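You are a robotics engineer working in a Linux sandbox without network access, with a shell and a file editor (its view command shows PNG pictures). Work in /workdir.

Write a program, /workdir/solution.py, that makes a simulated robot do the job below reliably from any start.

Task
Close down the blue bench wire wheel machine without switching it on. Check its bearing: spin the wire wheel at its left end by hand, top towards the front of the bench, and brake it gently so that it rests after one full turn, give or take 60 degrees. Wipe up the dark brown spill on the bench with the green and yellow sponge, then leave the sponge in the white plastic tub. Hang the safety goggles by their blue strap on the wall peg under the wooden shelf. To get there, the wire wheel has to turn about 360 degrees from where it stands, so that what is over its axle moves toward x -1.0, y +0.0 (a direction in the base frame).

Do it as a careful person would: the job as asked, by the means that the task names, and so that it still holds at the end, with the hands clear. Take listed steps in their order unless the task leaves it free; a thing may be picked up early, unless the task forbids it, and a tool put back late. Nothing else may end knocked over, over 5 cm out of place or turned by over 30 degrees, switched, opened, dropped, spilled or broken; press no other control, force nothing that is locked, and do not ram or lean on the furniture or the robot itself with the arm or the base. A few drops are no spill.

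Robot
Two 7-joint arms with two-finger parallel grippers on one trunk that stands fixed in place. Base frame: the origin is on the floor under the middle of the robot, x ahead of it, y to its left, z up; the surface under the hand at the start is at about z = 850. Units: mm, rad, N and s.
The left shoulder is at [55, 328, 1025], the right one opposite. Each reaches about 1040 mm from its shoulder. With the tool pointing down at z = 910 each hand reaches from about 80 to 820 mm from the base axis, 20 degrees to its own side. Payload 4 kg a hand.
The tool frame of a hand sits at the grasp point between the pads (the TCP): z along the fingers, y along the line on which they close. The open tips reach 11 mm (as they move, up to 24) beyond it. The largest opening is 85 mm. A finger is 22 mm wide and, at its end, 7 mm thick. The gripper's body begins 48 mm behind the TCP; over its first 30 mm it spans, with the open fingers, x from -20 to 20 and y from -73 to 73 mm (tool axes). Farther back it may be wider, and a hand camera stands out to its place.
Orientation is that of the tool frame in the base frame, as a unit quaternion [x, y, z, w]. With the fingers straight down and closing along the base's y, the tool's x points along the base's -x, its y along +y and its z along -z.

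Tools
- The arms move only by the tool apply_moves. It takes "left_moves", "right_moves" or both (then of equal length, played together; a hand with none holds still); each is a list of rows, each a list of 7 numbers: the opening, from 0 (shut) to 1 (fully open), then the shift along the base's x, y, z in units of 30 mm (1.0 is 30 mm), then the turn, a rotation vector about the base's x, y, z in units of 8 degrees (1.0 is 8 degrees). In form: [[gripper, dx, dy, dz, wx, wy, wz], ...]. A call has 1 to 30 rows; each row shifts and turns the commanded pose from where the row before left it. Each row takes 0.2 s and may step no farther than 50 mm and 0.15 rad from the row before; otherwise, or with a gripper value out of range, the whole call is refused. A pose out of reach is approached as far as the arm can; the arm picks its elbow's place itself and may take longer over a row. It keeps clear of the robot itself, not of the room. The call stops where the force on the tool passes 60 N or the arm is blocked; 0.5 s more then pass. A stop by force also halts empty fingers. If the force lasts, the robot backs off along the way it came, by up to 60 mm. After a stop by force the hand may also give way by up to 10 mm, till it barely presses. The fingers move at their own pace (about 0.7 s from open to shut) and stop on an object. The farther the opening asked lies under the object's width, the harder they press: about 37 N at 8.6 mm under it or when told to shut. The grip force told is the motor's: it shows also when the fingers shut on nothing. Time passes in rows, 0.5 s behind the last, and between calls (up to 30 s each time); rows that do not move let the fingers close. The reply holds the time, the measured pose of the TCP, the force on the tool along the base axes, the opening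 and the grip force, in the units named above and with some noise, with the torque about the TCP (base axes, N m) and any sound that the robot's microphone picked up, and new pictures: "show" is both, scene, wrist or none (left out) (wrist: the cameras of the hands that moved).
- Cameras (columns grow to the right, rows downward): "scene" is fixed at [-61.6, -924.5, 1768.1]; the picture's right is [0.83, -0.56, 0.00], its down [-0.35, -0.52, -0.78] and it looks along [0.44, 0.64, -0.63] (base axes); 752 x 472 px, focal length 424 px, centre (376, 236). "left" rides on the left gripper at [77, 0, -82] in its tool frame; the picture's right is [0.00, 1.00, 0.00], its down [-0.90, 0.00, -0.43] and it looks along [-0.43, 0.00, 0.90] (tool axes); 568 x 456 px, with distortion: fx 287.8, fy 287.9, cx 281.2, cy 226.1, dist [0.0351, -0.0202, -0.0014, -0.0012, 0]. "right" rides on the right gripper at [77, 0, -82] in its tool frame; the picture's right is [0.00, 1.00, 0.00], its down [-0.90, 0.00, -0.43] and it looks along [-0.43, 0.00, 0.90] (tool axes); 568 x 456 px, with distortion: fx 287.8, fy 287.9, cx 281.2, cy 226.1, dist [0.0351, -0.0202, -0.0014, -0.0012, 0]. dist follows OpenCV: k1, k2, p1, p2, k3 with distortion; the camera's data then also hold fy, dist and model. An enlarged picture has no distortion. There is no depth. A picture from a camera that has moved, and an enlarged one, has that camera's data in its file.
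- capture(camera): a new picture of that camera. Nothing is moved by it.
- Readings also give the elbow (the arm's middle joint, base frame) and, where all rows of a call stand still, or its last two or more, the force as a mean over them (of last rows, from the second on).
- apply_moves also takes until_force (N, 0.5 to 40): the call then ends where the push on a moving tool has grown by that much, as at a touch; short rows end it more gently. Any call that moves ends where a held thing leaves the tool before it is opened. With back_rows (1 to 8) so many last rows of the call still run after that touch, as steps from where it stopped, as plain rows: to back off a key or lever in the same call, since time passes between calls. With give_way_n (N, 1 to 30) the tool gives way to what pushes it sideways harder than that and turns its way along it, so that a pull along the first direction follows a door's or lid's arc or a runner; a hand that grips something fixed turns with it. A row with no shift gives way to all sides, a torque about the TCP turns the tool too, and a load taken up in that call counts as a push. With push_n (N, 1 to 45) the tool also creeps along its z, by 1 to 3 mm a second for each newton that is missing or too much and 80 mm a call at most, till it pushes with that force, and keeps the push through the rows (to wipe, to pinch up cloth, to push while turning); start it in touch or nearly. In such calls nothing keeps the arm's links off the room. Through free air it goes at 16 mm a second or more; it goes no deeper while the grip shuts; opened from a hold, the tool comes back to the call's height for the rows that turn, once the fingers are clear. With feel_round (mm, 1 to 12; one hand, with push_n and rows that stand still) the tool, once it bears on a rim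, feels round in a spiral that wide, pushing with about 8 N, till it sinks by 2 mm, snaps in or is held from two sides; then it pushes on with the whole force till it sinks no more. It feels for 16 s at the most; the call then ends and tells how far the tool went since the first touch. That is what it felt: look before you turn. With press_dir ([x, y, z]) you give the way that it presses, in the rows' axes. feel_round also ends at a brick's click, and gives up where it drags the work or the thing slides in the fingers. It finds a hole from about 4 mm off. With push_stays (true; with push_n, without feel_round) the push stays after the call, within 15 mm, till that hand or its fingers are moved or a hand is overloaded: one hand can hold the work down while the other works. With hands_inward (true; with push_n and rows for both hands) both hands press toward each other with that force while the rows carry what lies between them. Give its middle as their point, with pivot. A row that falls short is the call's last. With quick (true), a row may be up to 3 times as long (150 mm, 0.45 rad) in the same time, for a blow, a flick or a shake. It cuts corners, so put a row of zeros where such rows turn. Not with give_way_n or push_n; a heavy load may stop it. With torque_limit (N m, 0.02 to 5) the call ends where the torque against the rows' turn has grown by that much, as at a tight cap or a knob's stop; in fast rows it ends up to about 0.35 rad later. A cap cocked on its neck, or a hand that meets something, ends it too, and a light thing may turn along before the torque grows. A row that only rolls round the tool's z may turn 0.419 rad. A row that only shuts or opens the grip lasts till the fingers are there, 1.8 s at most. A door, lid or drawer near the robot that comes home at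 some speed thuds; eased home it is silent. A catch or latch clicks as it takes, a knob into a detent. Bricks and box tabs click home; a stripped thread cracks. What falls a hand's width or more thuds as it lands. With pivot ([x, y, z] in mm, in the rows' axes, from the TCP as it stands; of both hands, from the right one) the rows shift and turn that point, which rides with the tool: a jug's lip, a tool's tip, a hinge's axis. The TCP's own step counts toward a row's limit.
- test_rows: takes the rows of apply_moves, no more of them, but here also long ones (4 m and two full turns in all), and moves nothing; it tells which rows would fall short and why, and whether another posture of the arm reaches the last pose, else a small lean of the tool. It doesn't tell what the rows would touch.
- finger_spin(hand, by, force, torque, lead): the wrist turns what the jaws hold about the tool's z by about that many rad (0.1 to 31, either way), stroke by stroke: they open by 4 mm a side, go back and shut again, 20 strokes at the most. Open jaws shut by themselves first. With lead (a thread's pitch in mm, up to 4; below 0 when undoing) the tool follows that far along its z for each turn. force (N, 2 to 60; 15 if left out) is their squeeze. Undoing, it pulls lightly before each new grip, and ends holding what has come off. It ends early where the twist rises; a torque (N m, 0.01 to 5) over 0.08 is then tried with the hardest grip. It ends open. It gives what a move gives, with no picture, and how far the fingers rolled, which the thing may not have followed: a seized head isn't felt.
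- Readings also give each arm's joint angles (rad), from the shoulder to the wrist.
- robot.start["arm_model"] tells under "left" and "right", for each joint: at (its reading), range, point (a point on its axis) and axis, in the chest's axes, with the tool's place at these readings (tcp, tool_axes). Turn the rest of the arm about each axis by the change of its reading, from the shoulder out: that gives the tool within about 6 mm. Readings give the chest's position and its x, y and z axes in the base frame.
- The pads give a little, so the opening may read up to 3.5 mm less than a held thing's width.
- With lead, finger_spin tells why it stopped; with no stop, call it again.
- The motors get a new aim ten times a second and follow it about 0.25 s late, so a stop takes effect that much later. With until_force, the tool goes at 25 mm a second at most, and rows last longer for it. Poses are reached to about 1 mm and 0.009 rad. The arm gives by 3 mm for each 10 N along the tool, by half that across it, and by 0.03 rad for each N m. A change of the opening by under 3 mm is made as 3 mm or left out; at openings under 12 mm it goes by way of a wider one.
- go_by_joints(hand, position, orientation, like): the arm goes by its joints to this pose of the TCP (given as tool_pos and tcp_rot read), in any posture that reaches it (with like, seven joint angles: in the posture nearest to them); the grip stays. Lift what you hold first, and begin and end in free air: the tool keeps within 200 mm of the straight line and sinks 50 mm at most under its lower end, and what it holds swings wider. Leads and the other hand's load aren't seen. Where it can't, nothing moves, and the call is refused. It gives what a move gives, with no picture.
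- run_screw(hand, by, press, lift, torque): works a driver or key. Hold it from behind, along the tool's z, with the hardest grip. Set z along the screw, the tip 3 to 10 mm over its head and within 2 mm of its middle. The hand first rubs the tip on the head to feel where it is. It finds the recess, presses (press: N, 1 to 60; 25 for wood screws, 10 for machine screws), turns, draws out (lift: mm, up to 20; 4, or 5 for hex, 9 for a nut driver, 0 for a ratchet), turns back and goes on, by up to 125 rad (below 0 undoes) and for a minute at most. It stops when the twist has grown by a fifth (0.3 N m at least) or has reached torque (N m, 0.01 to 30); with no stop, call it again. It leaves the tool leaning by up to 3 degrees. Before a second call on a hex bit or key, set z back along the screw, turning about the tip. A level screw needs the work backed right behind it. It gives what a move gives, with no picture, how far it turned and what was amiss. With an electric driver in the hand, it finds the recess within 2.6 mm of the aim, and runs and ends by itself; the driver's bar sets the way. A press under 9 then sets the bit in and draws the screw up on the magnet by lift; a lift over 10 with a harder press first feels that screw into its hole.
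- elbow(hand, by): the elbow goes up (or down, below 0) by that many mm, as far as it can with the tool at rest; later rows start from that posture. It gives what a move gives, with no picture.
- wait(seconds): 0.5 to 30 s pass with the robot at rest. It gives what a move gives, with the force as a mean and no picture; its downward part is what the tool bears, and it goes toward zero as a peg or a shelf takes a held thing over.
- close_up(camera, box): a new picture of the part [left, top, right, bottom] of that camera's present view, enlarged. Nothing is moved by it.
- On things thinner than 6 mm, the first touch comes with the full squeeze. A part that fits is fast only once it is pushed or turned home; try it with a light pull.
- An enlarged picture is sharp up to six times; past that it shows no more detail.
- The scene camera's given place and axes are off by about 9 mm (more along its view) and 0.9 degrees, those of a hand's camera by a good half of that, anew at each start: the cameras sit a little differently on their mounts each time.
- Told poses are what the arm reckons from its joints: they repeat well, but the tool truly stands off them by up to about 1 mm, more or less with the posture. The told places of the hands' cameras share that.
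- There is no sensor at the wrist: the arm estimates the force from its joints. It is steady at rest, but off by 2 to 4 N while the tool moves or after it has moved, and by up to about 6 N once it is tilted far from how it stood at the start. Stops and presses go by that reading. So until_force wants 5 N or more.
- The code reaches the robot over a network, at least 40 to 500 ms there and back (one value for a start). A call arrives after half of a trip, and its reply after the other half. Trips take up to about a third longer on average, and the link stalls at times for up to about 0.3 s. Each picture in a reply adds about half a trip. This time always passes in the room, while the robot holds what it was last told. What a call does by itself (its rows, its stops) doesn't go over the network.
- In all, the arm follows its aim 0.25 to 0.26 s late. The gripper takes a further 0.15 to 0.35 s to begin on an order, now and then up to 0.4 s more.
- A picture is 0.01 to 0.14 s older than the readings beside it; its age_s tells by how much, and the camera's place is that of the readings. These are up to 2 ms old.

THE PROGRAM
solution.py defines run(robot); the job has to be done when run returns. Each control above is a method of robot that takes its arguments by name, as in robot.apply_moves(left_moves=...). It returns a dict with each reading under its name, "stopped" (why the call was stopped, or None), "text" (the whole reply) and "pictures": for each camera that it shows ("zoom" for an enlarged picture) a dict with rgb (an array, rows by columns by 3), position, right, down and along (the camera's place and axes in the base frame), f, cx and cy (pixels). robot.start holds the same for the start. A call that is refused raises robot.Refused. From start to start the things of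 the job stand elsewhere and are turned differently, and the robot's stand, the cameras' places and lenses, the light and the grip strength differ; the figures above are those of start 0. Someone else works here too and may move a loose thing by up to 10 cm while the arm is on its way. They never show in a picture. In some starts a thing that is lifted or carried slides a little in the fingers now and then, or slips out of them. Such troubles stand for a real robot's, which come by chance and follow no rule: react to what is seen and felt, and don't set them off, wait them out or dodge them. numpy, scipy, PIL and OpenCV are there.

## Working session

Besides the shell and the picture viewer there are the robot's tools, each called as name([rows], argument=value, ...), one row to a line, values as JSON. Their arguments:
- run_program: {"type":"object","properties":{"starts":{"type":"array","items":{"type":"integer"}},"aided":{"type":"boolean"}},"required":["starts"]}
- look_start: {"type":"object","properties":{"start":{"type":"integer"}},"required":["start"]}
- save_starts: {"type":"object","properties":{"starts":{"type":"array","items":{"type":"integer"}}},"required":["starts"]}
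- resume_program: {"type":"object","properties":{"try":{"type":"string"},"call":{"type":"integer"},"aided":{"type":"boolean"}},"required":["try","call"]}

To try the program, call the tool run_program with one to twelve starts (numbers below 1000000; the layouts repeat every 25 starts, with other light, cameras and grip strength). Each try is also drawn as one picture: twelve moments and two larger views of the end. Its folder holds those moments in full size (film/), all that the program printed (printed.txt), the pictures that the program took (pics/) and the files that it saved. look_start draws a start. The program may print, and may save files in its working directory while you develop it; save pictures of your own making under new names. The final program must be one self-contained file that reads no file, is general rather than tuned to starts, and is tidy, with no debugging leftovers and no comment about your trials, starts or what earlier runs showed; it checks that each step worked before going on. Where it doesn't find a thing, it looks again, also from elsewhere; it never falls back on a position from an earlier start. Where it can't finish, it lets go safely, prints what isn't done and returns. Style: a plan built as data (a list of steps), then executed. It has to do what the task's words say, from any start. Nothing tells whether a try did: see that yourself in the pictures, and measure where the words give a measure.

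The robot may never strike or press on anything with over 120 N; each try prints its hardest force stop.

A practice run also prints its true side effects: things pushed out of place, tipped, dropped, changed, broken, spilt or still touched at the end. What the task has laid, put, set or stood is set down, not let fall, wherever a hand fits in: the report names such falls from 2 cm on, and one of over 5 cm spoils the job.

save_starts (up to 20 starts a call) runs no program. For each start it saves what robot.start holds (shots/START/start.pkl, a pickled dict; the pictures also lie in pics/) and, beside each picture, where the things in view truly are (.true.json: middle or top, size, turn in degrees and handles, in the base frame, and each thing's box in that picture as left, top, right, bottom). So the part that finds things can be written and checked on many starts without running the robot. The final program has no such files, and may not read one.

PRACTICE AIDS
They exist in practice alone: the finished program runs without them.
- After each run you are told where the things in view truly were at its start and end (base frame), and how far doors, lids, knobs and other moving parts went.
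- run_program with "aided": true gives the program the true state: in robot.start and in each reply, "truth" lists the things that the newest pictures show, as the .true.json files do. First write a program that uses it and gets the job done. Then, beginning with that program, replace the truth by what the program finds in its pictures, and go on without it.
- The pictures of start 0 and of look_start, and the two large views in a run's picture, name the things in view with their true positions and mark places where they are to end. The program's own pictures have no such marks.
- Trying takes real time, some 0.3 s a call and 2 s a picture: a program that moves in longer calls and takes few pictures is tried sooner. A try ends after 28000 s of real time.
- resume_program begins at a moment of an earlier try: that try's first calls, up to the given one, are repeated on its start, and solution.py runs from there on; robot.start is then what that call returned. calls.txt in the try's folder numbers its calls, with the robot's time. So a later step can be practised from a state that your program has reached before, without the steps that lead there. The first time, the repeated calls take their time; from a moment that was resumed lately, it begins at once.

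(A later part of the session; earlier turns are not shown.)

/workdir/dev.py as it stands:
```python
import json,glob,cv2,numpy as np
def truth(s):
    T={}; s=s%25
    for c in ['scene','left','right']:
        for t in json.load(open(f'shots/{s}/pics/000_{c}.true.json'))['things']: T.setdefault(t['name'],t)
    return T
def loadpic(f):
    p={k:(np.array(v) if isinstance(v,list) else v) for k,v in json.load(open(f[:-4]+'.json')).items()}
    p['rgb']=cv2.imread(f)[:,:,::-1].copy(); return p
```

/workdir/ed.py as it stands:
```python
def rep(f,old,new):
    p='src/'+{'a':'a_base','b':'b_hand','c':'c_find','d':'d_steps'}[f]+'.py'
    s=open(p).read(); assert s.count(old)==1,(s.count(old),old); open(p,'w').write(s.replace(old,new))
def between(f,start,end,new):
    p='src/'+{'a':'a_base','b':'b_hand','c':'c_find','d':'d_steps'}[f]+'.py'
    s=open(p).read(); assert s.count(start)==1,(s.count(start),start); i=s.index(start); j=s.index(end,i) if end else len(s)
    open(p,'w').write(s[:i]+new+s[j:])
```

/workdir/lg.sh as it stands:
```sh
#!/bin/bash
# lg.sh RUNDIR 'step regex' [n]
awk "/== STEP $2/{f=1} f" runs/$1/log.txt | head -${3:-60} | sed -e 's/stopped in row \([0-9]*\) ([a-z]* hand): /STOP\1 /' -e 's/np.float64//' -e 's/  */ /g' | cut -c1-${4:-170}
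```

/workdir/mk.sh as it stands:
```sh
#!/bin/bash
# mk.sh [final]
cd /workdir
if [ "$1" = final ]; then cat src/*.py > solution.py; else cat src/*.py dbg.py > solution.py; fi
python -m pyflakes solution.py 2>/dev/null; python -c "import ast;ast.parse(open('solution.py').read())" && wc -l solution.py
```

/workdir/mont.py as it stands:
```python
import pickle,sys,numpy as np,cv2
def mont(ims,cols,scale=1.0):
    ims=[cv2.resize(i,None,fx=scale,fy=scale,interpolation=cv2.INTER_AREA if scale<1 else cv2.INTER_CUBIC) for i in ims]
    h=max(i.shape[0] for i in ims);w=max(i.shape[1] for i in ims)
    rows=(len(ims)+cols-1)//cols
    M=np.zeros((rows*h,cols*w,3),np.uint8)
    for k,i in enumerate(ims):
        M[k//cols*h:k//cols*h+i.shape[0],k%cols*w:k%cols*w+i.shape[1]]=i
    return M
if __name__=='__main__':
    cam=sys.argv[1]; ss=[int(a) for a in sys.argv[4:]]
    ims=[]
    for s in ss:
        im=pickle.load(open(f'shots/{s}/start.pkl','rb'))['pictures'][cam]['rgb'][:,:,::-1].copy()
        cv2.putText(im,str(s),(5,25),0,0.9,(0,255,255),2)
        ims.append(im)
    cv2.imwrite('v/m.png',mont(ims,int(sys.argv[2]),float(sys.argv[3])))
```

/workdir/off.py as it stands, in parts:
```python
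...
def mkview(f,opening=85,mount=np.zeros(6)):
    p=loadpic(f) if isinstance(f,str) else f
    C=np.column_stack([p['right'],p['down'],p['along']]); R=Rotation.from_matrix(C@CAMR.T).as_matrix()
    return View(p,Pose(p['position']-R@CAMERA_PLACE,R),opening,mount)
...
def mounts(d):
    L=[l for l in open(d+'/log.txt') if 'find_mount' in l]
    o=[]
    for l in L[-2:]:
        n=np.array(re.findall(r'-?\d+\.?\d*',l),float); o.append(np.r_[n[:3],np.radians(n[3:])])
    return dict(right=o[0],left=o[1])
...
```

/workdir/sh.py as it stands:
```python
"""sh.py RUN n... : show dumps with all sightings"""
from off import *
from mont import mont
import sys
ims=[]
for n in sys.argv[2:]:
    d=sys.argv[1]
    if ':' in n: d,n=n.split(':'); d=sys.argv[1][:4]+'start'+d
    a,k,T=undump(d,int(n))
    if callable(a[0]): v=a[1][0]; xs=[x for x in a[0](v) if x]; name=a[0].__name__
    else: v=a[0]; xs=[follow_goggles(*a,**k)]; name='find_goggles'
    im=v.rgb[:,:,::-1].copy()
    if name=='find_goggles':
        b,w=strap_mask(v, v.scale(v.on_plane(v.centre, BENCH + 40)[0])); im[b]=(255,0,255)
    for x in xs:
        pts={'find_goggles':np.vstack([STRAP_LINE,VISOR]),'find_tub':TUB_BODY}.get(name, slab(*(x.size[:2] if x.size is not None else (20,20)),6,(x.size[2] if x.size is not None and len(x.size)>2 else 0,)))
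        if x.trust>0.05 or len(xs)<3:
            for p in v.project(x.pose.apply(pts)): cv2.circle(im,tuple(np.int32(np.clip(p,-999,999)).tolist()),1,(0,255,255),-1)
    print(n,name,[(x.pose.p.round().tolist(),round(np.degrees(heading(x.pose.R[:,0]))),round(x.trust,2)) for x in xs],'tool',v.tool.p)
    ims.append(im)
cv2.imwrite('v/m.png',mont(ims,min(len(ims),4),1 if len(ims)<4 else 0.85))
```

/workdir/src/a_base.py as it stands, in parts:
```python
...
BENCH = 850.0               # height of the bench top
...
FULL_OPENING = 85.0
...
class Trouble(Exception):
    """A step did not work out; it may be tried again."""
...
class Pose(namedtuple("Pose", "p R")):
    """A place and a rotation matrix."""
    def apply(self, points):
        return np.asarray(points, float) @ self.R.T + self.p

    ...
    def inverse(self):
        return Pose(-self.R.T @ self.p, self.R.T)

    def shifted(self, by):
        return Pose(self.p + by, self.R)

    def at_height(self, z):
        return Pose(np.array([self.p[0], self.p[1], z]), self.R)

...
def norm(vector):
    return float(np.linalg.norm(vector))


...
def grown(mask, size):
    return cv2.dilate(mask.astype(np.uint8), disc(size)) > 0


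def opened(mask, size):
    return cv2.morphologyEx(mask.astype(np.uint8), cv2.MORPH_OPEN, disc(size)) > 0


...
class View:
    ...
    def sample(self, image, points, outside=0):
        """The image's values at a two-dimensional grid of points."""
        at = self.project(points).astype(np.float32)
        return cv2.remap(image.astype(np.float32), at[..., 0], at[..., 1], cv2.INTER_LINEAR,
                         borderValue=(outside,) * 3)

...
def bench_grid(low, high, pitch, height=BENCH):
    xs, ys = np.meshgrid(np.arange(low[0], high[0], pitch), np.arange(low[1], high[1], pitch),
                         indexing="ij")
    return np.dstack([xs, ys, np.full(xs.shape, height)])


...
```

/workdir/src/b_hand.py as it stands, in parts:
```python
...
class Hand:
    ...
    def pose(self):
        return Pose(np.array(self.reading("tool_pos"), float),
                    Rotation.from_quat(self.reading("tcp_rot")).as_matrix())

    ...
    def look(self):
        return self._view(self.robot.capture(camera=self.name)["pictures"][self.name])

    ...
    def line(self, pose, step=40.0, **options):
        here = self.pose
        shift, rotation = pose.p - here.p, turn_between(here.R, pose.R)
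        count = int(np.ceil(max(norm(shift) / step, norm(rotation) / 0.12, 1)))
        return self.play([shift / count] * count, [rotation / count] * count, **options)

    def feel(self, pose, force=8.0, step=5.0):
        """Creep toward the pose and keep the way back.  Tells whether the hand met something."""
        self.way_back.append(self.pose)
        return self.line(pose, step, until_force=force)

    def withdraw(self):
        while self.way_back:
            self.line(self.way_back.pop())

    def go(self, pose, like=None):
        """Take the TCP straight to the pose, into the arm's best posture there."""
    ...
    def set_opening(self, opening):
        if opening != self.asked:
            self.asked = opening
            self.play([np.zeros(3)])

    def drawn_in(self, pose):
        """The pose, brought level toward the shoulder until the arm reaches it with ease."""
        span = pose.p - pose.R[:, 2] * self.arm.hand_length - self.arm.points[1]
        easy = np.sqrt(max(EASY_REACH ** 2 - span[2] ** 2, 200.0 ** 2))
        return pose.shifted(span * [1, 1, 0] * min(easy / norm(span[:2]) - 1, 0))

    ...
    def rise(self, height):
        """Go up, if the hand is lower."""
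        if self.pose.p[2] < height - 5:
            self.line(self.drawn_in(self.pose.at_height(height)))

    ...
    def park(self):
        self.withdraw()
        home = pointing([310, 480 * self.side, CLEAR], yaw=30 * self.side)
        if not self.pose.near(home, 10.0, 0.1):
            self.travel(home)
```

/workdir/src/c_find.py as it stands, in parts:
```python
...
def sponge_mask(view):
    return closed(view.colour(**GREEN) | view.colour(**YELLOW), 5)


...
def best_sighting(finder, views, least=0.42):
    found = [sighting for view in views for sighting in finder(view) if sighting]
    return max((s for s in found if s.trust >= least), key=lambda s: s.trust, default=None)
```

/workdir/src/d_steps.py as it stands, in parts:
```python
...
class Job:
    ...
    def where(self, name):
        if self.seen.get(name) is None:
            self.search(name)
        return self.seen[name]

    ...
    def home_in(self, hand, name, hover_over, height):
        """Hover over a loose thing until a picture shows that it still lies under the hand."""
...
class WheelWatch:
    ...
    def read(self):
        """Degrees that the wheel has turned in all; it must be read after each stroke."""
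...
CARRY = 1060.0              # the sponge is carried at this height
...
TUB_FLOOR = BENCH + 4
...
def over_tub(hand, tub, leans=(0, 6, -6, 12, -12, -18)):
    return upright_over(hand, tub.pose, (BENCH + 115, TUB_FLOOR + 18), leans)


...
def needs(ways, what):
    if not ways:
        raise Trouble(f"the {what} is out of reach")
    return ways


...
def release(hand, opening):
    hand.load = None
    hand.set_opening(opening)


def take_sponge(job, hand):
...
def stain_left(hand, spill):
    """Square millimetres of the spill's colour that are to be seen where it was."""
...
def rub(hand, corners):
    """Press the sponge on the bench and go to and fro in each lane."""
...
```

View /workdir/v/m.png

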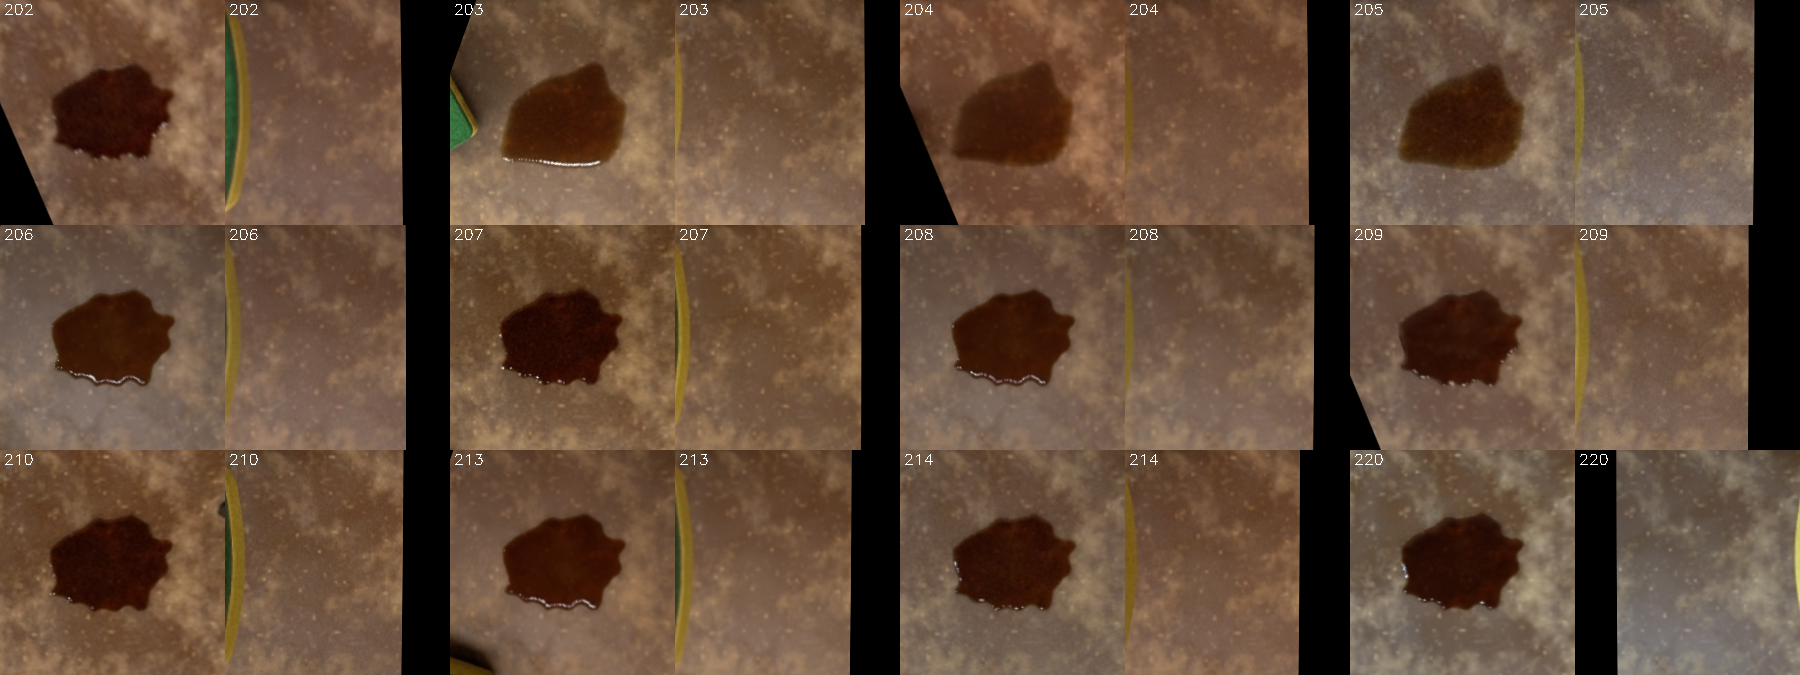

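```bash
cd /workdir && cat > t19.py <<'E'
from off import *
import sys
def meas(view,c,size,k):
    grid = bench_grid(c[:2] - size / 2 - 25, c[:2] + size / 2 + 25, 1.0)
    hid=view.sample(view.hidden | grown(opened(sponge_mask(view), 7), 9), grid, outside=1)>0
    light=cv2.GaussianBlur(view.sample(view.rgb[...,1:].sum(2),grid),(0,0),1)
    if hid.mean()>0.3: return None
    r=light/np.percentile(light[~hid],60)
    return [int((opened((r<t)&~hid,3)).sum()) for t in (0.5,0.6,0.7)]
for d in sorted(glob.glob(f'runs/01[34]_start*')):
    L=open(d+'/log.txt').read(); m=mounts(d)
    c=np.array(re.findall(r'find_spill \[([^\]]*)\]',L)[0].split(),float); o=d[-3:]; seen=False
    for f in sorted(glob.glob(d+'/pics/*_[lr]*.png')):
        h='left' if 'left' in f else 'right'; n=int(os.path.basename(f)[:3]); v=mkview(f,85,m[h])
        if abs(v.tool.p[2]-1065)<4 and norm((v.eye-c)[:2])<90 and n>30:
            o+=f' AFTER {meas(mkview(f,38,m[h]),c,np.array([77,93]),0)}'; break
        elif norm((v.eye-c)[:2])<0.5*(v.eye[2]-850):
            r=meas(v,c,np.array([77,93]),0)
            if r: o+=f' {r}'
    print(o)
E
python t19.py
```

```text
101 [4982, 5158, 5368] [5332, 5460, 5611] AFTER [0, 0, 1159]
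103 [5574, 6045, 7006] [5157, 5489, 5992] [5388, 5642, 6011] AFTER [0, 0, 787]
110 [5254, 5406, 5563] [5282, 5443, 5627] [5225, 5376, 5564] AFTER [0, 0, 0]
112 [5110, 5262, 5429] AFTER [0, 0, 41]
117 [5562, 5806, 6168] [5319, 5529, 5837] [4139, 4407, 4647] [5360, 5553, 5747] AFTER [0, 152, 2158]
121 [5391, 5578, 5749] [5505, 5685, 5875] [5689, 5940, 6193] AFTER [0, 0, 683]
202 AFTER [0, 0, 0]
203 [5147, 5516, 6277] [5338, 5582, 6104] AFTER [0, 0, 1110]
204 AFTER [0, 0, 0]
205 [5519, 5787, 6036] [5324, 5581, 5782] [5125, 5438, 5737] AFTER [0, 0, 0]
206 [4220, 4488, 4783] [5160, 5304, 5485] AFTER [0, 0, 818]
207 [5330, 5487, 5627] [5352, 5524, 5714] [5407, 5568, 5909] AFTER [0, 0, 0]
208 [5149, 5293, 5505] AFTER [0, 0, 1264]
209 [4292, 4431, 4579] [4874, 4989, 5122] AFTER [0, 0, 12]
210 [5346, 5481, 5627] [5405, 5534, 5687] [5315, 5471, 5636] AFTER [0, 0, 0]
213 [4026, 4264, 4526] [5166, 5308, 5437] AFTER [0, 30, 1648]
214 [5314, 5477, 5652] [5049, 5234, 5402] [4434, 4632, 4836] AFTER [0, 0, 303]
220 [5333, 5480, 5634] [5254, 5409, 5598] [5351, 5505, 5670] AFTER [0, 0, 655]
```

```bash
cd /workdir && python - <<'E'
from ed import *
between('d','def stain_left(','def rub(','''def stain_left(hand, spill):
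    """Square millimetres at the spill's place that are much darker than the bench round it."""
    tool = hand.pose
    hand.go(hand.drawn_in(Pose(spill.pose.p + 215 * Z - 85 * tool.R[:, 0], tool.R)))
    view = hand.look()
    grid = bench_grid(spill.pose.p[:2] - spill.size / 2 - 25, spill.pose.p[:2] + spill.size / 2 + 25, 1.0)
    in_sight = view.sample(view.hidden | grown(opened(sponge_mask(view), 7), 9), grid, outside=1) == 0
    if in_sight.mean() < 0.7:
        raise Trouble("the place of the spill is hidden")
    light = cv2.GaussianBlur(view.sample(view.rgb[..., 1:].sum(2), grid), (0, 0), 1)
    stain = opened(in_sight & (light < 0.48 * np.percentile(light[in_sight], 60)), 3)
    return float(stain[15:-15, 15:-15].sum())


''')
between('d','def stow_sponge(','# ---------------------------------------------------------------- the goggles','''def lies_in(tub, sponge):
    return bool(np.all(np.abs(tub.pose.inverse().apply(sponge.pose.p)[:2]) < (50, 30)))


def stow_sponge(job):
    holder = job.holder("sponge")
    if holder is None and lies_in(job.where("tub"), job.where("sponge")):
        return
    able = [hand for hand in (job.left, job.right) if over_tub(hand, job.where("tub"))]
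    hand = max(needs(able, "tub"), key=lambda hand: hand is holder)
    take_sponge(job, hand)
    tub = job.home_in(hand, "tub", lambda seen: needs(over_tub(hand, seen), "tub")[0], CARRY)
    resting = Pose(tub.pose.at_height(TUB_FLOOR + hand.load.size[2]).p, hand.pose.R)
    hand.feel(resting.shifted(-14 * Z))
    if hand.pose.p[2] > resting.p[2] + 20:
        raise Trouble("the sponge met something above the tub's floor")
    hand.line(hand.pose.shifted(2 * Z))
    release(hand, hand.load.size[1] + 3)        # wider fingers would jam in the tub
    hand.withdraw()
    hand.rise(BENCH + 200)
    view = hand.look()
    sponge = job.seen["sponge"] = best_sighting(find_sponge, [view])
    tub = job.seen["tub"] = best_sighting(find_tub, [view]) or tub
    if sponge is None or not lies_in(tub, sponge):
        raise Trouble("the sponge is not seen in the tub")
    hand.park()
    hand.set_opening(FULL_OPENING)


''')
E
./mk.sh; cat dev.py
```

```text
1476 solution.py
import json,glob,cv2,numpy as np
def truth(s):
    T={}; s=s%25
    for c in ['scene','left','right']:
        for t in json.load(open(f'shots/{s}/pics/000_{c}.true.json'))['things']: T.setdefault(t['name'],t)
    return T
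def loadpic(f):
    p={k:(np.array(v) if isinstance(v,list) else v) for k,v in json.load(open(f[:-4]+'.json')).items()}
    p['rgb']=cv2.imread(f)[:,:,::-1].copy(); return p
```

run_program(starts=[305,306,313,315,317,318,319,320,322,323,324,311], aided=true)

```text
start 305: the program ran to its end; ended at 573 s after 276 calls; force stops 0; side effects: sponge was dropped, not set down; picture: runs/015_start305/film.png
truly, at the start (base frame, mm): wire wheel middle [700.0, -348.0, 980.0], turned to 0.0 degrees (shut 0.0, open 360.0); sponge middle [265.0, -112.0, 866.0]; plastic tub middle [254.0, 285.0, 873.0], turned 86.0 degrees; safety goggles middle [288.0, -489.0, 887.0], turned -166.0 degrees; steel bar middle [490.0, -220.0, 856.0], turned -90.0 degrees; hammer middle [493.0, 280.0, 866.0], turned -86.0 degrees; sanding block middle [493.0, 500.0, 865.0], turned -10.0 degrees; steel bar middle [540.0, -220.0, 856.0], turned -87.0 degrees; cross screwdriver middle [593.0, 340.0, 865.0], turned -82.0 degrees; wire wheel switch middle [617.0, -438.0, 885.0], turned to -0.0 degrees (shut 0.0, open 35.0); flat screwdriver middle [653.0, 340.0, 865.0], turned -93.0 degrees; washer middle [635.0, -152.0, 865.0], turned 128.0 degrees; pliers middle [605.0, 98.0, 858.0], turned -85.0 degrees; nut middle [628.0, -122.0, 868.0], turned -121.0 degrees; nut middle [663.0, -166.0, 868.0], turned 139.0 degrees; wire brush middle [723.0, 350.0, 870.0], turned -88.0 degrees
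truly, at the end (base frame, mm): wire wheel middle [700.0, -348.0, 980.0], turned to 360.3 degrees (shut 0.0, open 360.0); sponge middle [296.0, -640.0, 866.0]; plastic tub middle [254.0, 285.0, 873.0], turned 86.0 degrees; safety goggles middle [823.0, -302.0, 1225.0], turned -81.0 degrees; sanding block middle [493.0, 500.0, 865.0], turned -10.0 degrees
truly, parts that move: wire wheel turns from 0 (shut) to 360 (open) degrees: 0 at the start, -1.6 to 360.3 on the way, 360.3 at the end; wire wheel switch turns from 0 (shut) to 35 (open) degrees: -0 at the start, -0 to -0 on the way, -0 at the end
Could not yet leave the sponge in the tub: the sponge is not seen in the tub.
Could not yet leave the sponge in the tub: the sponge is out of reach.
Could not yet leave the sponge in the tub: the sponge is out of reach.
Could not yet leave the sponge in the tub: the sponge is out of reach.
Could not yet leave the sponge in the tub: the sponge is out of reach.
Could not yet leave the sponge in the tub: the sponge is out of reach.
Not done: leave the sponge in the tub.

start 306: the program ran to its end; ended at 908 s after 487 calls; force stops 0; side effects: sponge tipped; sponge on the floor; sponge was dropped, not set down; picture: runs/015_start306/film.png
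truly, at the start (base frame, mm): wire wheel middle [650.0, -148.0, 980.0], turned to 0.0 degrees (shut 0.0, open 360.0); sponge middle [192.0, 19.0, 866.0]; plastic tub middle [242.0, 405.0, 873.0], turned 145.0 degrees; safety goggles middle [305.0, -331.0, 887.0], turned 30.0 degrees; hammer middle [494.0, 480.0, 866.0], turned -86.0 degrees; tape measure middle [495.0, 200.0, 883.0], turned -70.0 degrees; wire wheel switch middle [567.0, -238.0, 885.0], turned to -0.0 degrees (shut 0.0, open 35.0); pliers middle [606.0, 298.0, 858.0], turned -85.0 degrees; cross screwdriver middle [594.0, 540.0, 865.0], turned -82.0 degrees; steel bar middle [440.0, -20.0, 856.0], turned -90.0 degrees; steel bar middle [490.0, -20.0, 856.0], turned -87.0 degrees; wing nut middle [648.0, 102.0, 874.0], turned -157.0 degrees; flat screwdriver middle [654.0, 540.0, 865.0], turned -93.0 degrees; nut middle [629.0, 78.0, 868.0], turned -121.0 degrees
truly, at the end (base frame, mm): wire wheel middle [650.0, -148.0, 980.0], turned to 360.8 degrees (shut 0.0, open 360.0); plastic tub middle [240.0, 400.0, 873.0], turned 143.0 degrees; safety goggles middle [777.0, -101.0, 1226.0], turned -83.0 degrees; hammer middle [494.0, 480.0, 866.0], turned -86.0 degrees
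truly, parts that move: wire wheel turns from 0 (shut) to 360 (open) degrees: 0 at the start, -0.2 to 360.8 on the way, 360.8 at the end; wire wheel switch turns from 0 (shut) to 35 (open) degrees: -0 at the start, -0 to -0 on the way, -0 at the end
Could not yet leave the sponge in the tub: the sponge is not seen in the tub.
Could not yet leave the sponge in the tub: the sponge is not seen in the tub.
Could not yet leave the sponge in the tub: the sponge is nowhere to be seen.
Could not yet leave the sponge in the tub: the sponge is nowhere to be seen.
Could not yet leave the sponge in the tub: the sponge is nowhere to be seen.
Could not yet leave the sponge in the tub: the sponge is nowhere to be seen.
Not done: leave the sponge in the tub.

start 313: the program ran to its end; ended at 935 s after 522 calls; force stops 0; side effects: sponge tipped; sponge was dropped, not set down; picture: runs/015_start313/film.png
truly, at the start (base frame, mm): wire wheel middle [650.0, -148.0, 980.0], turned to 0.0 degrees (shut 0.0, open 360.0); sponge middle [216.0, -16.0, 866.0]; plastic tub middle [230.0, 430.0, 873.0], turned -145.0 degrees; safety goggles middle [483.0, -360.0, 887.0], turned 118.0 degrees; tape measure middle [480.0, 234.0, 883.0], turned -70.0 degrees; hammer middle [480.0, 514.0, 866.0], turned -86.0 degrees; wire wheel switch middle [567.0, -238.0, 885.0], turned to -0.0 degrees (shut 0.0, open 35.0); pliers middle [592.0, 332.0, 858.0], turned -85.0 degrees; wing nut middle [634.0, 136.0, 874.0], turned -157.0 degrees; cross screwdriver middle [580.0, 574.0, 865.0], turned -82.0 degrees; nut middle [615.0, 112.0, 868.0], turned -121.0 degrees; steel bar middle [440.0, -20.0, 856.0], turned -90.0 degrees; steel bar middle [490.0, -20.0, 856.0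], turned -87.0 degrees; nut middle [666.0, 136.0, 868.0], turned -84.0 degrees; washer middle [622.0, 82.0, 865.0], turned 128.0 degrees; bolt middle [648.0, 106.0, 873.0], turned 90.0 degrees
truly, at the end (base frame, mm): wire wheel middle [650.0, -148.0, 980.0], turned to 361.4 degrees (shut 0.0, open 360.0); sponge middle [289.0, 474.0, 899.0]; plastic tub middle [240.0, 437.0, 873.0], turned -145.0 degrees; safety goggles middle [776.0, -102.0, 1226.0], turned -81.0 degrees; hammer middle [480.0, 514.0, 866.0], turned -86.0 degrees
truly, parts that move: wire wheel turns from 0 (shut) to 360 (open) degrees: 0 at the start, -0.9 to 361.4 on the way, 361.4 at the end; wire wheel switch turns from 0 (shut) to 35 (open) degrees: -0 at the start, -0 to -0 on the way, -0 at the end
Could not yet leave the sponge in the tub: the sponge is not seen in the tub.
Could not yet leave the sponge in the tub: the sponge is not seen in the tub.
Could not yet leave the sponge in the tub: the sponge is not seen in the tub.
Could not yet leave the sponge in the tub: the sponge is not seen in the tub.
Could not yet leave the sponge in the tub: the sponge is not seen in the tub.
Could not yet leave the sponge in the tub: the sponge is not seen in the tub.
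Not done: leave the sponge in the tub.

start 315: the program ran to its end; ended at 884 s after 490 calls; force stops 0; side effects: sponge was dropped, not set down; picture: runs/015_start315/film.png
truly, at the start (base frame, mm): wire wheel middle [750.0, -148.0, 980.0], turned to 0.0 degrees (shut 0.0, open 360.0); sponge middle [321.0, 58.0, 866.0]; plastic tub middle [399.0, 419.0, 873.0], turned -126.0 degrees; safety goggles middle [586.0, -418.0, 887.0], turned 58.0 degrees; wall peg top [910.0, -100.0, 1304.0], turned -90.0 degrees; hammer middle [580.0, 449.0, 866.0], turned -86.0 degrees; tape measure middle [580.0, 169.0, 883.0], turned -70.0 degrees; wire wheel switch middle [667.0, -238.0, 885.0], turned to -0.0 degrees (shut 0.0, open 35.0); pliers middle [692.0, 267.0, 858.0], turned -85.0 degrees; cross screwdriver middle [680.0, 509.0, 865.0], turned -82.0 degrees; steel bar middle [540.0, -20.0, 856.0], turned -90.0 degrees
truly, at the end (base frame, mm): wire wheel middle [750.0, -148.0, 980.0], turned to 359.8 degrees (shut 0.0, open 360.0); sponge middle [308.0, 481.0, 866.0]; plastic tub middle [401.0, 418.0, 873.0], turned -125.0 degrees; safety goggles middle [872.0, -103.0, 1225.0], turned -66.0 degrees
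truly, parts that move: wire wheel turns from 0 (shut) to 360 (open) degrees: 0 at the start, -0.7 to 360.1 on the way, 359.8 at the end; wire wheel switch turns from 0 (shut) to 35 (open) degrees: -0 at the start, -0 to -0 on the way, -0 at the end
Could not yet leave the sponge in the tub: the sponge is not seen in the tub.
Could not yet leave the sponge in the tub: the sponge is not seen in the tub.
Could not yet leave the sponge in the tub: the sponge is not seen in the tub.
Could not yet leave the sponge in the tub: the sponge is not seen in the tub.
Could not yet leave the sponge in the tub: the sponge is not seen in the tub.
Could not yet leave the sponge in the tub: the sponge is not seen in the tub.
Not done: leave the sponge in the tub.

start 317: the program ran to its end; ended at 535 s after 290 calls; force stops 0; side effects: sponge was dropped, not set down; picture: runs/015_start317/film.png
truly, at the start (base frame, mm): wire wheel middle [650.0, -198.0, 980.0], turned to 0.0 degrees (shut 0.0, open 360.0); sponge middle [307.0, -41.0, 866.0]; plastic tub middle [223.0, 206.0, 873.0], turned 49.0 degrees; safety goggles middle [543.0, -498.0, 887.0], turned -104.0 degrees; hammer middle [453.0, 430.0, 866.0], turned -86.0 degrees; wire wheel switch middle [567.0, -288.0, 885.0], turned to -0.0 degrees (shut 0.0, open 35.0); tape measure middle [453.0, 150.0, 883.0], turned -70.0 degrees; pliers middle [565.0, 248.0, 858.0], turned -85.0 degrees; cross screwdriver middle [553.0, 490.0, 865.0], turned -82.0 degrees; steel bar middle [440.0, -70.0, 856.0], turned -90.0 degrees; flat screwdriver middle [613.0, 490.0, 865.0], turned -93.0 degrees; steel bar middle [490.0, -70.0, 856.0], turned -87.0 degrees; sanding block middle [453.0, 650.0, 865.0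], turned -10.0 degrees; wire brush middle [683.0, 500.0, 870.0], turned -88.0 degrees; wing nut middle [607.0, 52.0, 874.0], turned -157.0 degrees
truly, at the end (base frame, mm): wire wheel middle [650.0, -198.0, 980.0], turned to 360.6 degrees (shut 0.0, open 360.0); sponge middle [304.0, -474.0, 866.0]; plastic tub middle [223.0, 206.0, 873.0], turned 49.0 degrees; safety goggles middle [776.0, -150.0, 1226.0], turned -98.0 degrees; hammer middle [453.0, 430.0, 866.0], turned -86.0 degrees; sanding block middle [453.0, 650.0, 865.0], turned -10.0 degrees; cross screwdriver middle [553.0, 490.0, 865.0], turned -82.0 degrees
truly, parts that move: wire wheel turns from 0 (shut) to 360 (open) degrees: 0 at the start, -1 to 360.6 on the way, 360.6 at the end; wire wheel switch turns from 0 (shut) to 35 (open) degrees: -0 at the start, -0 to -0 on the way, -0 at the end
Could not yet leave the sponge in the tub: the sponge is not seen in the tub.
Could not yet leave the sponge in the tub: the sponge is out of reach.
Could not yet leave the sponge in the tub: the sponge is out of reach.
Could not yet leave the sponge in the tub: the sponge is out of reach.
Could not yet leave the sponge in the tub: the sponge is out of reach.
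Could not yet leave the sponge in the tub: the sponge is out of reach.
Not done: leave the sponge in the tub.

start 318: the program ran to its end; ended at 817 s after 488 calls; force stops 0; side effects: sponge was dropped, not set down; picture: runs/015_start318/film.png
truly, at the start (base frame, mm): wire wheel middle [700.0, -248.0, 980.0], turned to 0.0 degrees (shut 0.0, open 360.0); sponge middle [322.0, 85.0, 866.0]; plastic tub middle [351.0, 259.0, 873.0], turned 156.0 degrees; safety goggles middle [416.0, -484.0, 887.0], turned -151.0 degrees; wall peg top [860.0, -200.0, 1304.0], turned -90.0 degrees; hammer middle [530.0, 411.0, 866.0], turned -86.0 degrees; wire wheel switch middle [617.0, -338.0, 885.0], turned to -0.0 degrees (shut 0.0, open 35.0); tape measure middle [530.0, 131.0, 883.0], turned -70.0 degrees; steel bar middle [490.0, -120.0, 856.0], turned -90.0 degrees; steel bar middle [540.0, -120.0, 856.0], turned -87.0 degrees; pliers middle [642.0, 229.0, 858.0], turned -85.0 degrees; cross screwdriver middle [630.0, 471.0, 865.0], turned -82.0 degrees; sanding block middle [530.0, 631.0, 865.0], turned -10.0 degrees; flat screwdriver middle [690.0, 471.0, 865.0], turned -93.0 degrees
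truly, at the end (base frame, mm): wire wheel middle [700.0, -248.0, 980.0], turned to 360.6 degrees (shut 0.0, open 360.0); sponge middle [309.0, 478.0, 866.0]; plastic tub middle [351.0, 259.0, 873.0], turned 156.0 degrees; safety goggles middle [819.0, -200.0, 1225.0], turned -84.0 degrees; wall peg top [860.0, -200.0, 1304.0], turned -90.0 degrees
truly, parts that move: wire wheel turns from 0 (shut) to 360 (open) degrees: 0 at the start, -1 to 361.2 on the way, 360.6 at the end; wire wheel switch turns from 0 (shut) to 35 (open) degrees: -0 at the start, -0 to -0 on the way, -0 at the end
Could not yet leave the sponge in the tub: the sponge is not seen in the tub.
Could not yet leave the sponge in the tub: the sponge is not seen in the tub.
Could not yet leave the sponge in the tub: the sponge is not seen in the tub.
Could not yet leave the sponge in the tub: the sponge is not seen in the tub.
Could not yet leave the sponge in the tub: the sponge is not seen in the tub.
Could not yet leave the sponge in the tub: the sponge is not seen in the tub.
Not done: leave the sponge in the tub.

start 319: the program ran to its end; ended at 3171 s after 1864 calls; force stops 0; side effects: sponge tipped; sponge was dropped, not set down; picture: runs/015_start319/film.png
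truly, at the start (base frame, mm): wire wheel middle [700.0, -98.0, 980.0], turned to 0.0 degrees (shut 0.0, open 360.0); sponge middle [296.0, 117.0, 866.0]; plastic tub middle [297.0, 399.0, 873.0], turned -30.0 degrees; safety goggles middle [407.0, -393.0, 887.0], turned -47.0 degrees; wall peg top [860.0, -50.0, 1304.0], turned -90.0 degrees; tape measure middle [530.0, 290.0, 883.0], turned -70.0 degrees; hammer middle [530.0, 570.0, 866.0], turned -86.0 degrees; wire wheel switch middle [617.0, -188.0, 885.0], turned to -0.0 degrees (shut 0.0, open 35.0); pliers middle [642.0, 388.0, 858.0], turned -85.0 degrees; nut middle [665.0, 168.0, 868.0], turned -121.0 degrees; steel bar middle [490.0, 30.0, 856.0], turned -90.0 degrees; wing nut middle [684.0, 192.0, 874.0], turned -157.0 degrees; steel bar middle [540.0, 30.0, 856.0], turned -87.0 degrees
truly, at the end (base frame, mm): wire wheel middle [700.0, -98.0, 980.0], turned to 360.9 degrees (shut 0.0, open 360.0); sponge middle [447.0, 572.0, 882.0]; plastic tub middle [297.0, 398.0, 873.0], turned -30.0 degrees; safety goggles middle [824.0, -50.0, 1226.0], turned -85.0 degrees; wall peg top [860.0, -50.0, 1304.0], turned -90.0 degrees; hammer middle [530.0, 570.0, 866.0], turned -86.0 degrees
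truly, parts that move: wire wheel turns from 0 (shut) to 360 (open) degrees: 0 at the start, -0.8 to 361.1 on the way, 360.9 at the end; wire wheel switch turns from 0 (shut) to 35 (open) degrees: -0 at the start, -0 to -0 on the way, -0 at the end
Could not yet leave the sponge in the tub: the sponge is not seen in the tub.
Could not yet leave the sponge in the tub: the sponge is not where it was seen.
Could not yet leave the sponge in the tub: the sponge is not where it was seen.
Could not yet leave the sponge in the tub: the sponge is not where it was seen.
Could not yet leave the sponge in the tub: the sponge is not where it was seen.
Could not yet leave the sponge in the tub: the sponge is not where it was seen.
Not done: leave the sponge in the tub.

start 320: the program ran to its end; ended at 927 s after 478 calls; force stops 0; side effects: sponge on the floor; sponge was dropped, not set down; picture: runs/015_start320/film.png
truly, at the start (base frame, mm): wire wheel middle [800.0, -248.0, 980.0], turned to 0.0 degrees (shut 0.0, open 360.0); sponge middle [421.0, -19.0, 866.0]; plastic tub middle [370.0, 381.0, 873.0], turned 54.0 degrees; safety goggles middle [517.0, -468.0, 887.0], turned 176.0 degrees; hammer middle [630.0, 423.0, 866.0], turned -86.0 degrees; tape measure middle [630.0, 144.0, 883.0], turned -70.0 degrees; steel bar middle [590.0, -120.0, 856.0], turned -90.0 degrees; wire wheel switch middle [717.0, -338.0, 885.0], turned to -0.0 degrees (shut 0.0, open 35.0); steel bar middle [640.0, -120.0, 856.0], turned -87.0 degrees
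truly, at the end (base frame, mm): wire wheel middle [800.0, -248.0, 980.0], turned to 360.2 degrees (shut 0.0, open 360.0); plastic tub middle [370.0, 381.0, 873.0], turned 54.0 degrees; safety goggles middle [927.0, -205.0, 1226.0], turned -39.0 degrees
truly, parts that move: wire wheel turns from 0 (shut) to 360 (open) degrees: 0 at the start, -1.4 to 360.2 on the way, 360.2 at the end; wire wheel switch turns from 0 (shut) to 35 (open) degrees: -0 at the start, -0 to -0 on the way, -0 at the end
Could not yet leave the sponge in the tub: the sponge is not seen in the tub.
Could not yet leave the sponge in the tub: the sponge is nowhere to be seen.
Could not yet leave the sponge in the tub: the sponge is nowhere to be seen.
Could not yet leave the sponge in the tub: the sponge is nowhere to be seen.
Could not yet leave the sponge in the tub: the sponge is nowhere to be seen.
Could not yet leave the sponge in the tub: the sponge is nowhere to be seen.
Not done: leave the sponge in the tub.

start 322: the program ran to its end; ended at 816 s after 468 calls; force stops 0; side effects: sponge tipped; sponge was dropped, not set down; picture: runs/015_start322/film.png
truly, at the start (base frame, mm): wire wheel middle [750.0, -198.0, 980.0], turned to 0.0 degrees (shut 0.0, open 360.0); sponge middle [410.0, -42.0, 866.0]; plastic tub middle [350.0, 426.0, 873.0], turned 124.0 degrees; safety goggles middle [512.0, -497.0, 887.0], turned -14.0 degrees; wall peg top [910.0, -150.0, 1304.0], turned -90.0 degrees; hammer middle [526.0, 430.0, 866.0], turned -86.0 degrees; tape measure middle [527.0, 150.0, 883.0], turned -70.0 degrees; pliers middle [638.0, 248.0, 858.0], turned -85.0 degrees; wire wheel switch middle [667.0, -288.0, 885.0], turned to -0.0 degrees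 (shut 0.0, open 35.0); cross screwdriver middle [626.0, 490.0, 865.0], turned -82.0 degrees; steel bar middle [540.0, -70.0, 856.0], turned -90.0 degrees; steel bar middle [590.0, -70.0, 856.0], turned -87.0 degrees; sanding block middle [526.0, 650.0, 865.0], turned -10.0 degrees; flat screwdriver middle [686.0, 490.0, 865.0], turned -93.0 degrees
truly, at the end (base frame, mm): wire wheel middle [750.0, -198.0, 980.0], turned to 352.5 degrees (shut 0.0, open 360.0); sponge middle [465.0, 394.0, 866.0]; plastic tub middle [349.0, 423.0, 873.0], turned 121.0 degrees; safety goggles middle [877.0, -151.0, 1226.0], turned -80.0 degrees; wall peg top [910.0, -150.0, 1304.0], turned -90.0 degrees
truly, parts that move: wire wheel turns from 0 (shut) to 360 (open) degrees: 0 at the start, -1 to 352.9 on the way, 352.5 at the end; wire wheel switch turns from 0 (shut) to 35 (open) degrees: -0 at the start, -0 to -0 on the way, -0 at the end
Could not yet leave the sponge in the tub: the sponge is not seen in the tub.
Could not yet leave the sponge in the tub: the sponge is nowhere to be seen.
Could not yet leave the sponge in the tub: the sponge is nowhere to be seen.
Could not yet leave the sponge in the tub: the sponge is nowhere to be seen.
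Could not yet leave the sponge in the tub: the sponge is nowhere to be seen.
Could not yet leave the sponge in the tub: the sponge is nowhere to be seen.
Not done: leave the sponge in the tub.

start 323: the program ran to its end; ended at 869 s after 494 calls; force stops 0; side effects: sponge was dropped, not set down; picture: runs/015_start323/film.png
truly, at the start (base frame, mm): wire wheel middle [650.0, -98.0, 980.0], turned to 0.0 degrees (shut 0.0, open 360.0); sponge middle [191.0, 29.0, 866.0]; plastic tub middle [329.0, 199.0, 873.0], turned -90.0 degrees; safety goggles middle [455.0, -308.0, 887.0], turned -122.0 degrees; wall peg top [810.0, -50.0, 1304.0], turned -90.0 degrees; tape measure middle [455.0, 250.0, 883.0], turned -70.0 degrees; hammer middle [455.0, 530.0, 866.0], turned -86.0 degrees; pliers middle [567.0, 348.0, 858.0], turned -85.0 degrees; wire wheel switch middle [567.0, -188.0, 885.0], turned to -0.0 degrees (shut 0.0, open 35.0); steel bar middle [440.0, 30.0, 856.0], turned -90.0 degrees; cross screwdriver middle [555.0, 590.0, 865.0], turned -82.0 degrees; washer middle [597.0, 98.0, 865.0], turned 128.0 degrees; bolt middle [623.0, 122.0, 873.0], turned 90.0 degrees; steel parts dish middle [625.0, 120.0, 871.0], turned -90.0 degrees; steel bar middle [490.0, 30.0, 856.0], turned -87.0 degrees; nut middle [647.0, 112.0, 873.0], turned -129.0 degrees
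truly, at the end (base frame, mm): wire wheel middle [650.0, -98.0, 980.0], turned to 360.9 degrees (shut 0.0, open 360.0); sponge middle [308.0, 479.0, 866.0]; plastic tub middle [329.0, 199.0, 873.0], turned -90.0 degrees; safety goggles middle [769.0, -52.0, 1226.0], turned -90.0 degrees; wall peg top [810.0, -50.0, 1304.0], turned -90.0 degrees; hammer middle [455.0, 530.0, 866.0], turned -86.0 degrees; tape measure middle [455.0, 250.0, 883.0], turned -70.0 degrees
truly, parts that move: wire wheel turns from 0 (shut) to 360 (open) degrees: 0 at the start, -0.9 to 361.2 on the way, 360.9 at the end; wire wheel switch turns from 0 (shut) to 35 (open) degrees: -0 at the start, -0 to -0 on the way, -0 at the end
Could not yet leave the sponge in the tub: the sponge is not seen in the tub.
Could not yet leave the sponge in the tub: the sponge is not seen in the tub.
Could not yet leave the sponge in the tub: the sponge is not seen in the tub.
Could not yet leave the sponge in the tub: the sponge is not seen in the tub.
Could not yet leave the sponge in the tub: the sponge is not seen in the tub.
Could not yet leave the sponge in the tub: the sponge is not seen in the tub.
Not done: leave the sponge in the tub.

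start 324: the program ran to its end; ended at 768 s after 475 calls; force stops 0; side effects: sponge tipped; sponge on the floor; sponge was dropped, not set down; picture: runs/015_start324/film.png
truly, at the start (base frame, mm): wire wheel middle [750.0, -198.0, 980.0], turned to 0.0 degrees (shut 0.0, open 360.0); sponge middle [446.0, -50.0, 866.0]; plastic tub middle [418.0, 437.0, 873.0], turned 115.0 degrees; safety goggles middle [518.0, -330.0, 887.0], turned 103.0 degrees; hammer middle [580.0, 476.0, 866.0], turned -86.0 degrees; tape measure middle [580.0, 196.0, 883.0], turned -70.0 degrees; wire wheel switch middle [667.0, -288.0, 885.0], turned to -0.0 degrees (shut 0.0, open 35.0); pliers middle [692.0, 294.0, 858.0], turned -85.0 degrees; steel bar middle [540.0, -70.0, 856.0], turned -90.0 degrees; steel bar middle [590.0, -70.0, 856.0], turned -87.0 degrees
truly, at the end (base frame, mm): wire wheel middle [750.0, -198.0, 980.0], turned to 360.6 degrees (shut 0.0, open 360.0); plastic tub middle [418.0, 437.0, 873.0], turned 115.0 degrees; safety goggles middle [875.0, -151.0, 1226.0], turned -78.0 degrees
truly, parts that move: wire wheel turns from 0 (shut) to 360 (open) degrees: 0 at the start, -1.4 to 360.6 on the way, 360.6 at the end; wire wheel switch turns from 0 (shut) to 35 (open) degrees: -0 at the start, -0 to -0 on the way, -0 at the end
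Could not yet leave the sponge in the tub: the sponge is not seen in the tub.
Could not yet leave the sponge in the tub: the sponge is nowhere to be seen.
Could not yet leave the sponge in the tub: the sponge is nowhere to be seen.
Could not yet leave the sponge in the tub: the sponge is nowhere to be seen.
Could not yet leave the sponge in the tub: the sponge is nowhere to be seen.
Could not yet leave the sponge in the tub: the sponge is nowhere to be seen.
Not done: leave the sponge in the tub.

start 311: the program ran to its end; ended at 789 s after 479 calls; force stops 0; side effects: sponge was dropped, not set down; sponge was laid on the spill, not wiped over it; picture: runs/015_start311/film.png
truly, at the start (base frame, mm): wire wheel middle [650.0, -398.0, 980.0], turned to 0.0 degrees (shut 0.0, open 360.0); sponge middle [209.0, -195.0, 866.0]; plastic tub middle [219.0, -27.0, 873.0], turned 8.0 degrees; safety goggles middle [289.0, -599.0, 887.0], turned 35.0 degrees; wall peg top [810.0, -350.0, 1304.0], turned -90.0 degrees; steel bar middle [440.0, -270.0, 856.0], turned -90.0 degrees; sanding block middle [480.0, 417.0, 865.0], turned -10.0 degrees; steel bar middle [490.0, -270.0, 856.0], turned -87.0 degrees; cross screwdriver middle [580.0, 257.0, 865.0], turned -82.0 degrees; wire wheel switch middle [567.0, -488.0, 885.0], turned to -0.0 degrees (shut 0.0, open 35.0); tape measure middle [480.0, -83.0, 883.0], turned -70.0 degrees; hammer middle [480.0, 197.0, 866.0], turned -86.0 degrees; washer middle [622.0, -235.0, 865.0], turned 128.0 degrees; nut middle [615.0, -205.0, 868.0], turned -121.0 degrees; flat screwdriver middle [640.0, 257.0, 865.0], turned -93.0 degrees; nut middle [650.0, -249.0, 868.0], turned 139.0 degrees
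truly, at the end (base frame, mm): wire wheel middle [650.0, -398.0, 980.0], turned to 347.8 degrees (shut 0.0, open 360.0); sponge middle [316.0, 481.0, 866.0]; plastic tub middle [219.0, -27.0, 873.0], turned 8.0 degrees; safety goggles middle [777.0, -352.0, 1225.0], turned -72.0 degrees; wall peg top [810.0, -350.0, 1304.0], turned -90.0 degrees; sanding block middle [480.0, 417.0, 865.0], turned -10.0 degrees; wire wheel switch middle [567.0, -488.0, 885.0], turned to -0.0 degrees (shut 0.0, open 35.0); steel bar middle [440.0, -270.0, 856.0], turned -90.0 degrees
truly, parts that move: wire wheel turns from 0 (shut) to 360 (open) degrees: 0 at the start, -1.3 to 349.3 on the way, 347.8 at the end; wire wheel switch turns from 0 (shut) to 35 (open) degrees: -0 at the start, -0 to -0 on the way, -0 at the end
Could not yet wipe up the spill with the sponge: the sponge is out of reach.
Could not yet wipe up the spill with the sponge: the sponge is out of reach.
Could not yet wipe up the spill with the sponge: the sponge is out of reach.
Could not yet wipe up the spill with the sponge: the sponge is out of reach.
Could not yet wipe up the spill with the sponge: the sponge is out of reach.
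Could not yet wipe up the spill with the sponge: the sponge is out of reach.
Could not yet leave the sponge in the tub: the sponge is not seen in the tub.
Could not yet leave the sponge in the tub: the sponge is not seen in the tub.
Could not yet leave the sponge in the tub: the sponge is not seen in the tub.
Could not yet leave the sponge in the tub: the sponge is not seen in the tub.
Could not yet leave the sponge in the tub: the sponge is not seen in the tub.
Could not yet leave the sponge in the tub: the sponge is not seen in the tub.
Not done: wipe up the spill with the sponge; leave the sponge in the tub.
```

```bash
cd /workdir; for s in 318 305; do ./lg.sh 015_start$s leave 16 150 | grep -v "dump\|capture" | tail -8; done; python sh.py 015_start318 3 4 5 323:3 | cut -c1-200
```

```text
# best_sighting find_tub [351.7 259. 850. ] yaw 156 trust 0.49 None
 125 t222 ap l [353.5 258.9 965.1] F [-0.4 0.6 -0.8] w 37.2 g 8.0 q [ 0.4 0.1 0.2 2.1 -0. 1. 0.2] 
 126 t227 ap l [352.3 258.6 890.7] F [-1.2 -1.4 3. ] w 37.7 g 8.8 q [ 0.4 0.2 0.2 2.2 -0.1 0.7 0.3] {'until_force': 8.0} STOP18 the force on the tool 
 127 t227 ap l [351.5 258.5 892. ] F [-0.7 -1.3 1.5] w 37.7 g 8.8 q [ 0.4 0.2 0.2 2.2 -0.1 0.7 0.3] 
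 128 t229 ap l [351.3 258.8 891.3] F [-0.8 -1.9 -1. ] w 63.6 g 0.1 q [ 0.4 0.2 0.2 2.2 -0.1 0.7 0.3] 
 129 t230 ap l [353.2 259.2 966. ] F [-0.7 -0.7 -2.2] w 63.6 g 0.5 q [ 0.5 0.1 0.2 2.1 -0. 1. 0.2] 
 130 t231 ap l [ 353.5 259. 1049.6] F [ 0.1 0.4 -1.6] w 63.6 g 0.8 q [ 0.5 -0. 0.2 1.9 -0. 1.3 0.2] 
# best_sighting find_sponge None
# best_sighting find_tub [255.2 283.9 850. ] yaw 87 trust 0.50 None
 118 t247 ap r [255. 283.9 965.1] F [-0.4 1. 1.1] w 37.3 g 7.7 q [ 1.3 0.9 -0. 0.7 0. 1.5 0.2] 
 119 t252 ap r [255.7 284.1 891.1] F [1.7 1. 4.1] w 37.5 g 9.0 q [ 1.2 0.9 -0. 0.9 0. 1.3 0.2] {'until_force': 8.0} STOP18 the force on the tool chang
 120 t253 ap r [255.2 284.3 892.6] F [1.8 1. 3. ] w 37.5 g 8.6 q [ 1.2 0.9 -0. 0.9 0. 1.3 0.2] 
 121 t254 ap r [254.4 284.2 890.9] F [1.4 1.1 2. ] w 63.7 g 0.2 q [ 1.2 0.9 -0. 0.9 0. 1.3 0.2] 
 122 t255 ap r [255.7 283.6 965.4] F [0.4 1.6 0.9] w 63.7 g 0.3 q [ 1.2 0.9 -0. 0.7 0. 1.5 0.2] 
 123 t257 ap r [ 239.8 234.9 1049.8] F [1.4 2.1 0.6] w 63.7 g 0.1 q [ 1.2 0.7 -0.1 0.8 0. 1.6 0.2] 
# best_sighting find_sponge None
3 find_sponge [] tool [ 353.5  259.  1049.6]
4 find_tub [([354.0, 259.0, 850.0], 154, 0.42), ([352.0, 257.0, 850.0], 158, 0.46), ([353.0, 259.0, 850.0], 154, 0.42)] tool [ 353.5  259.  1049.6]
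5 find_sponge [] tool [ 380.2 -334.9 1230.2]
3 find_sponge [] tool [ 328.1  198.2 1050.1]
```

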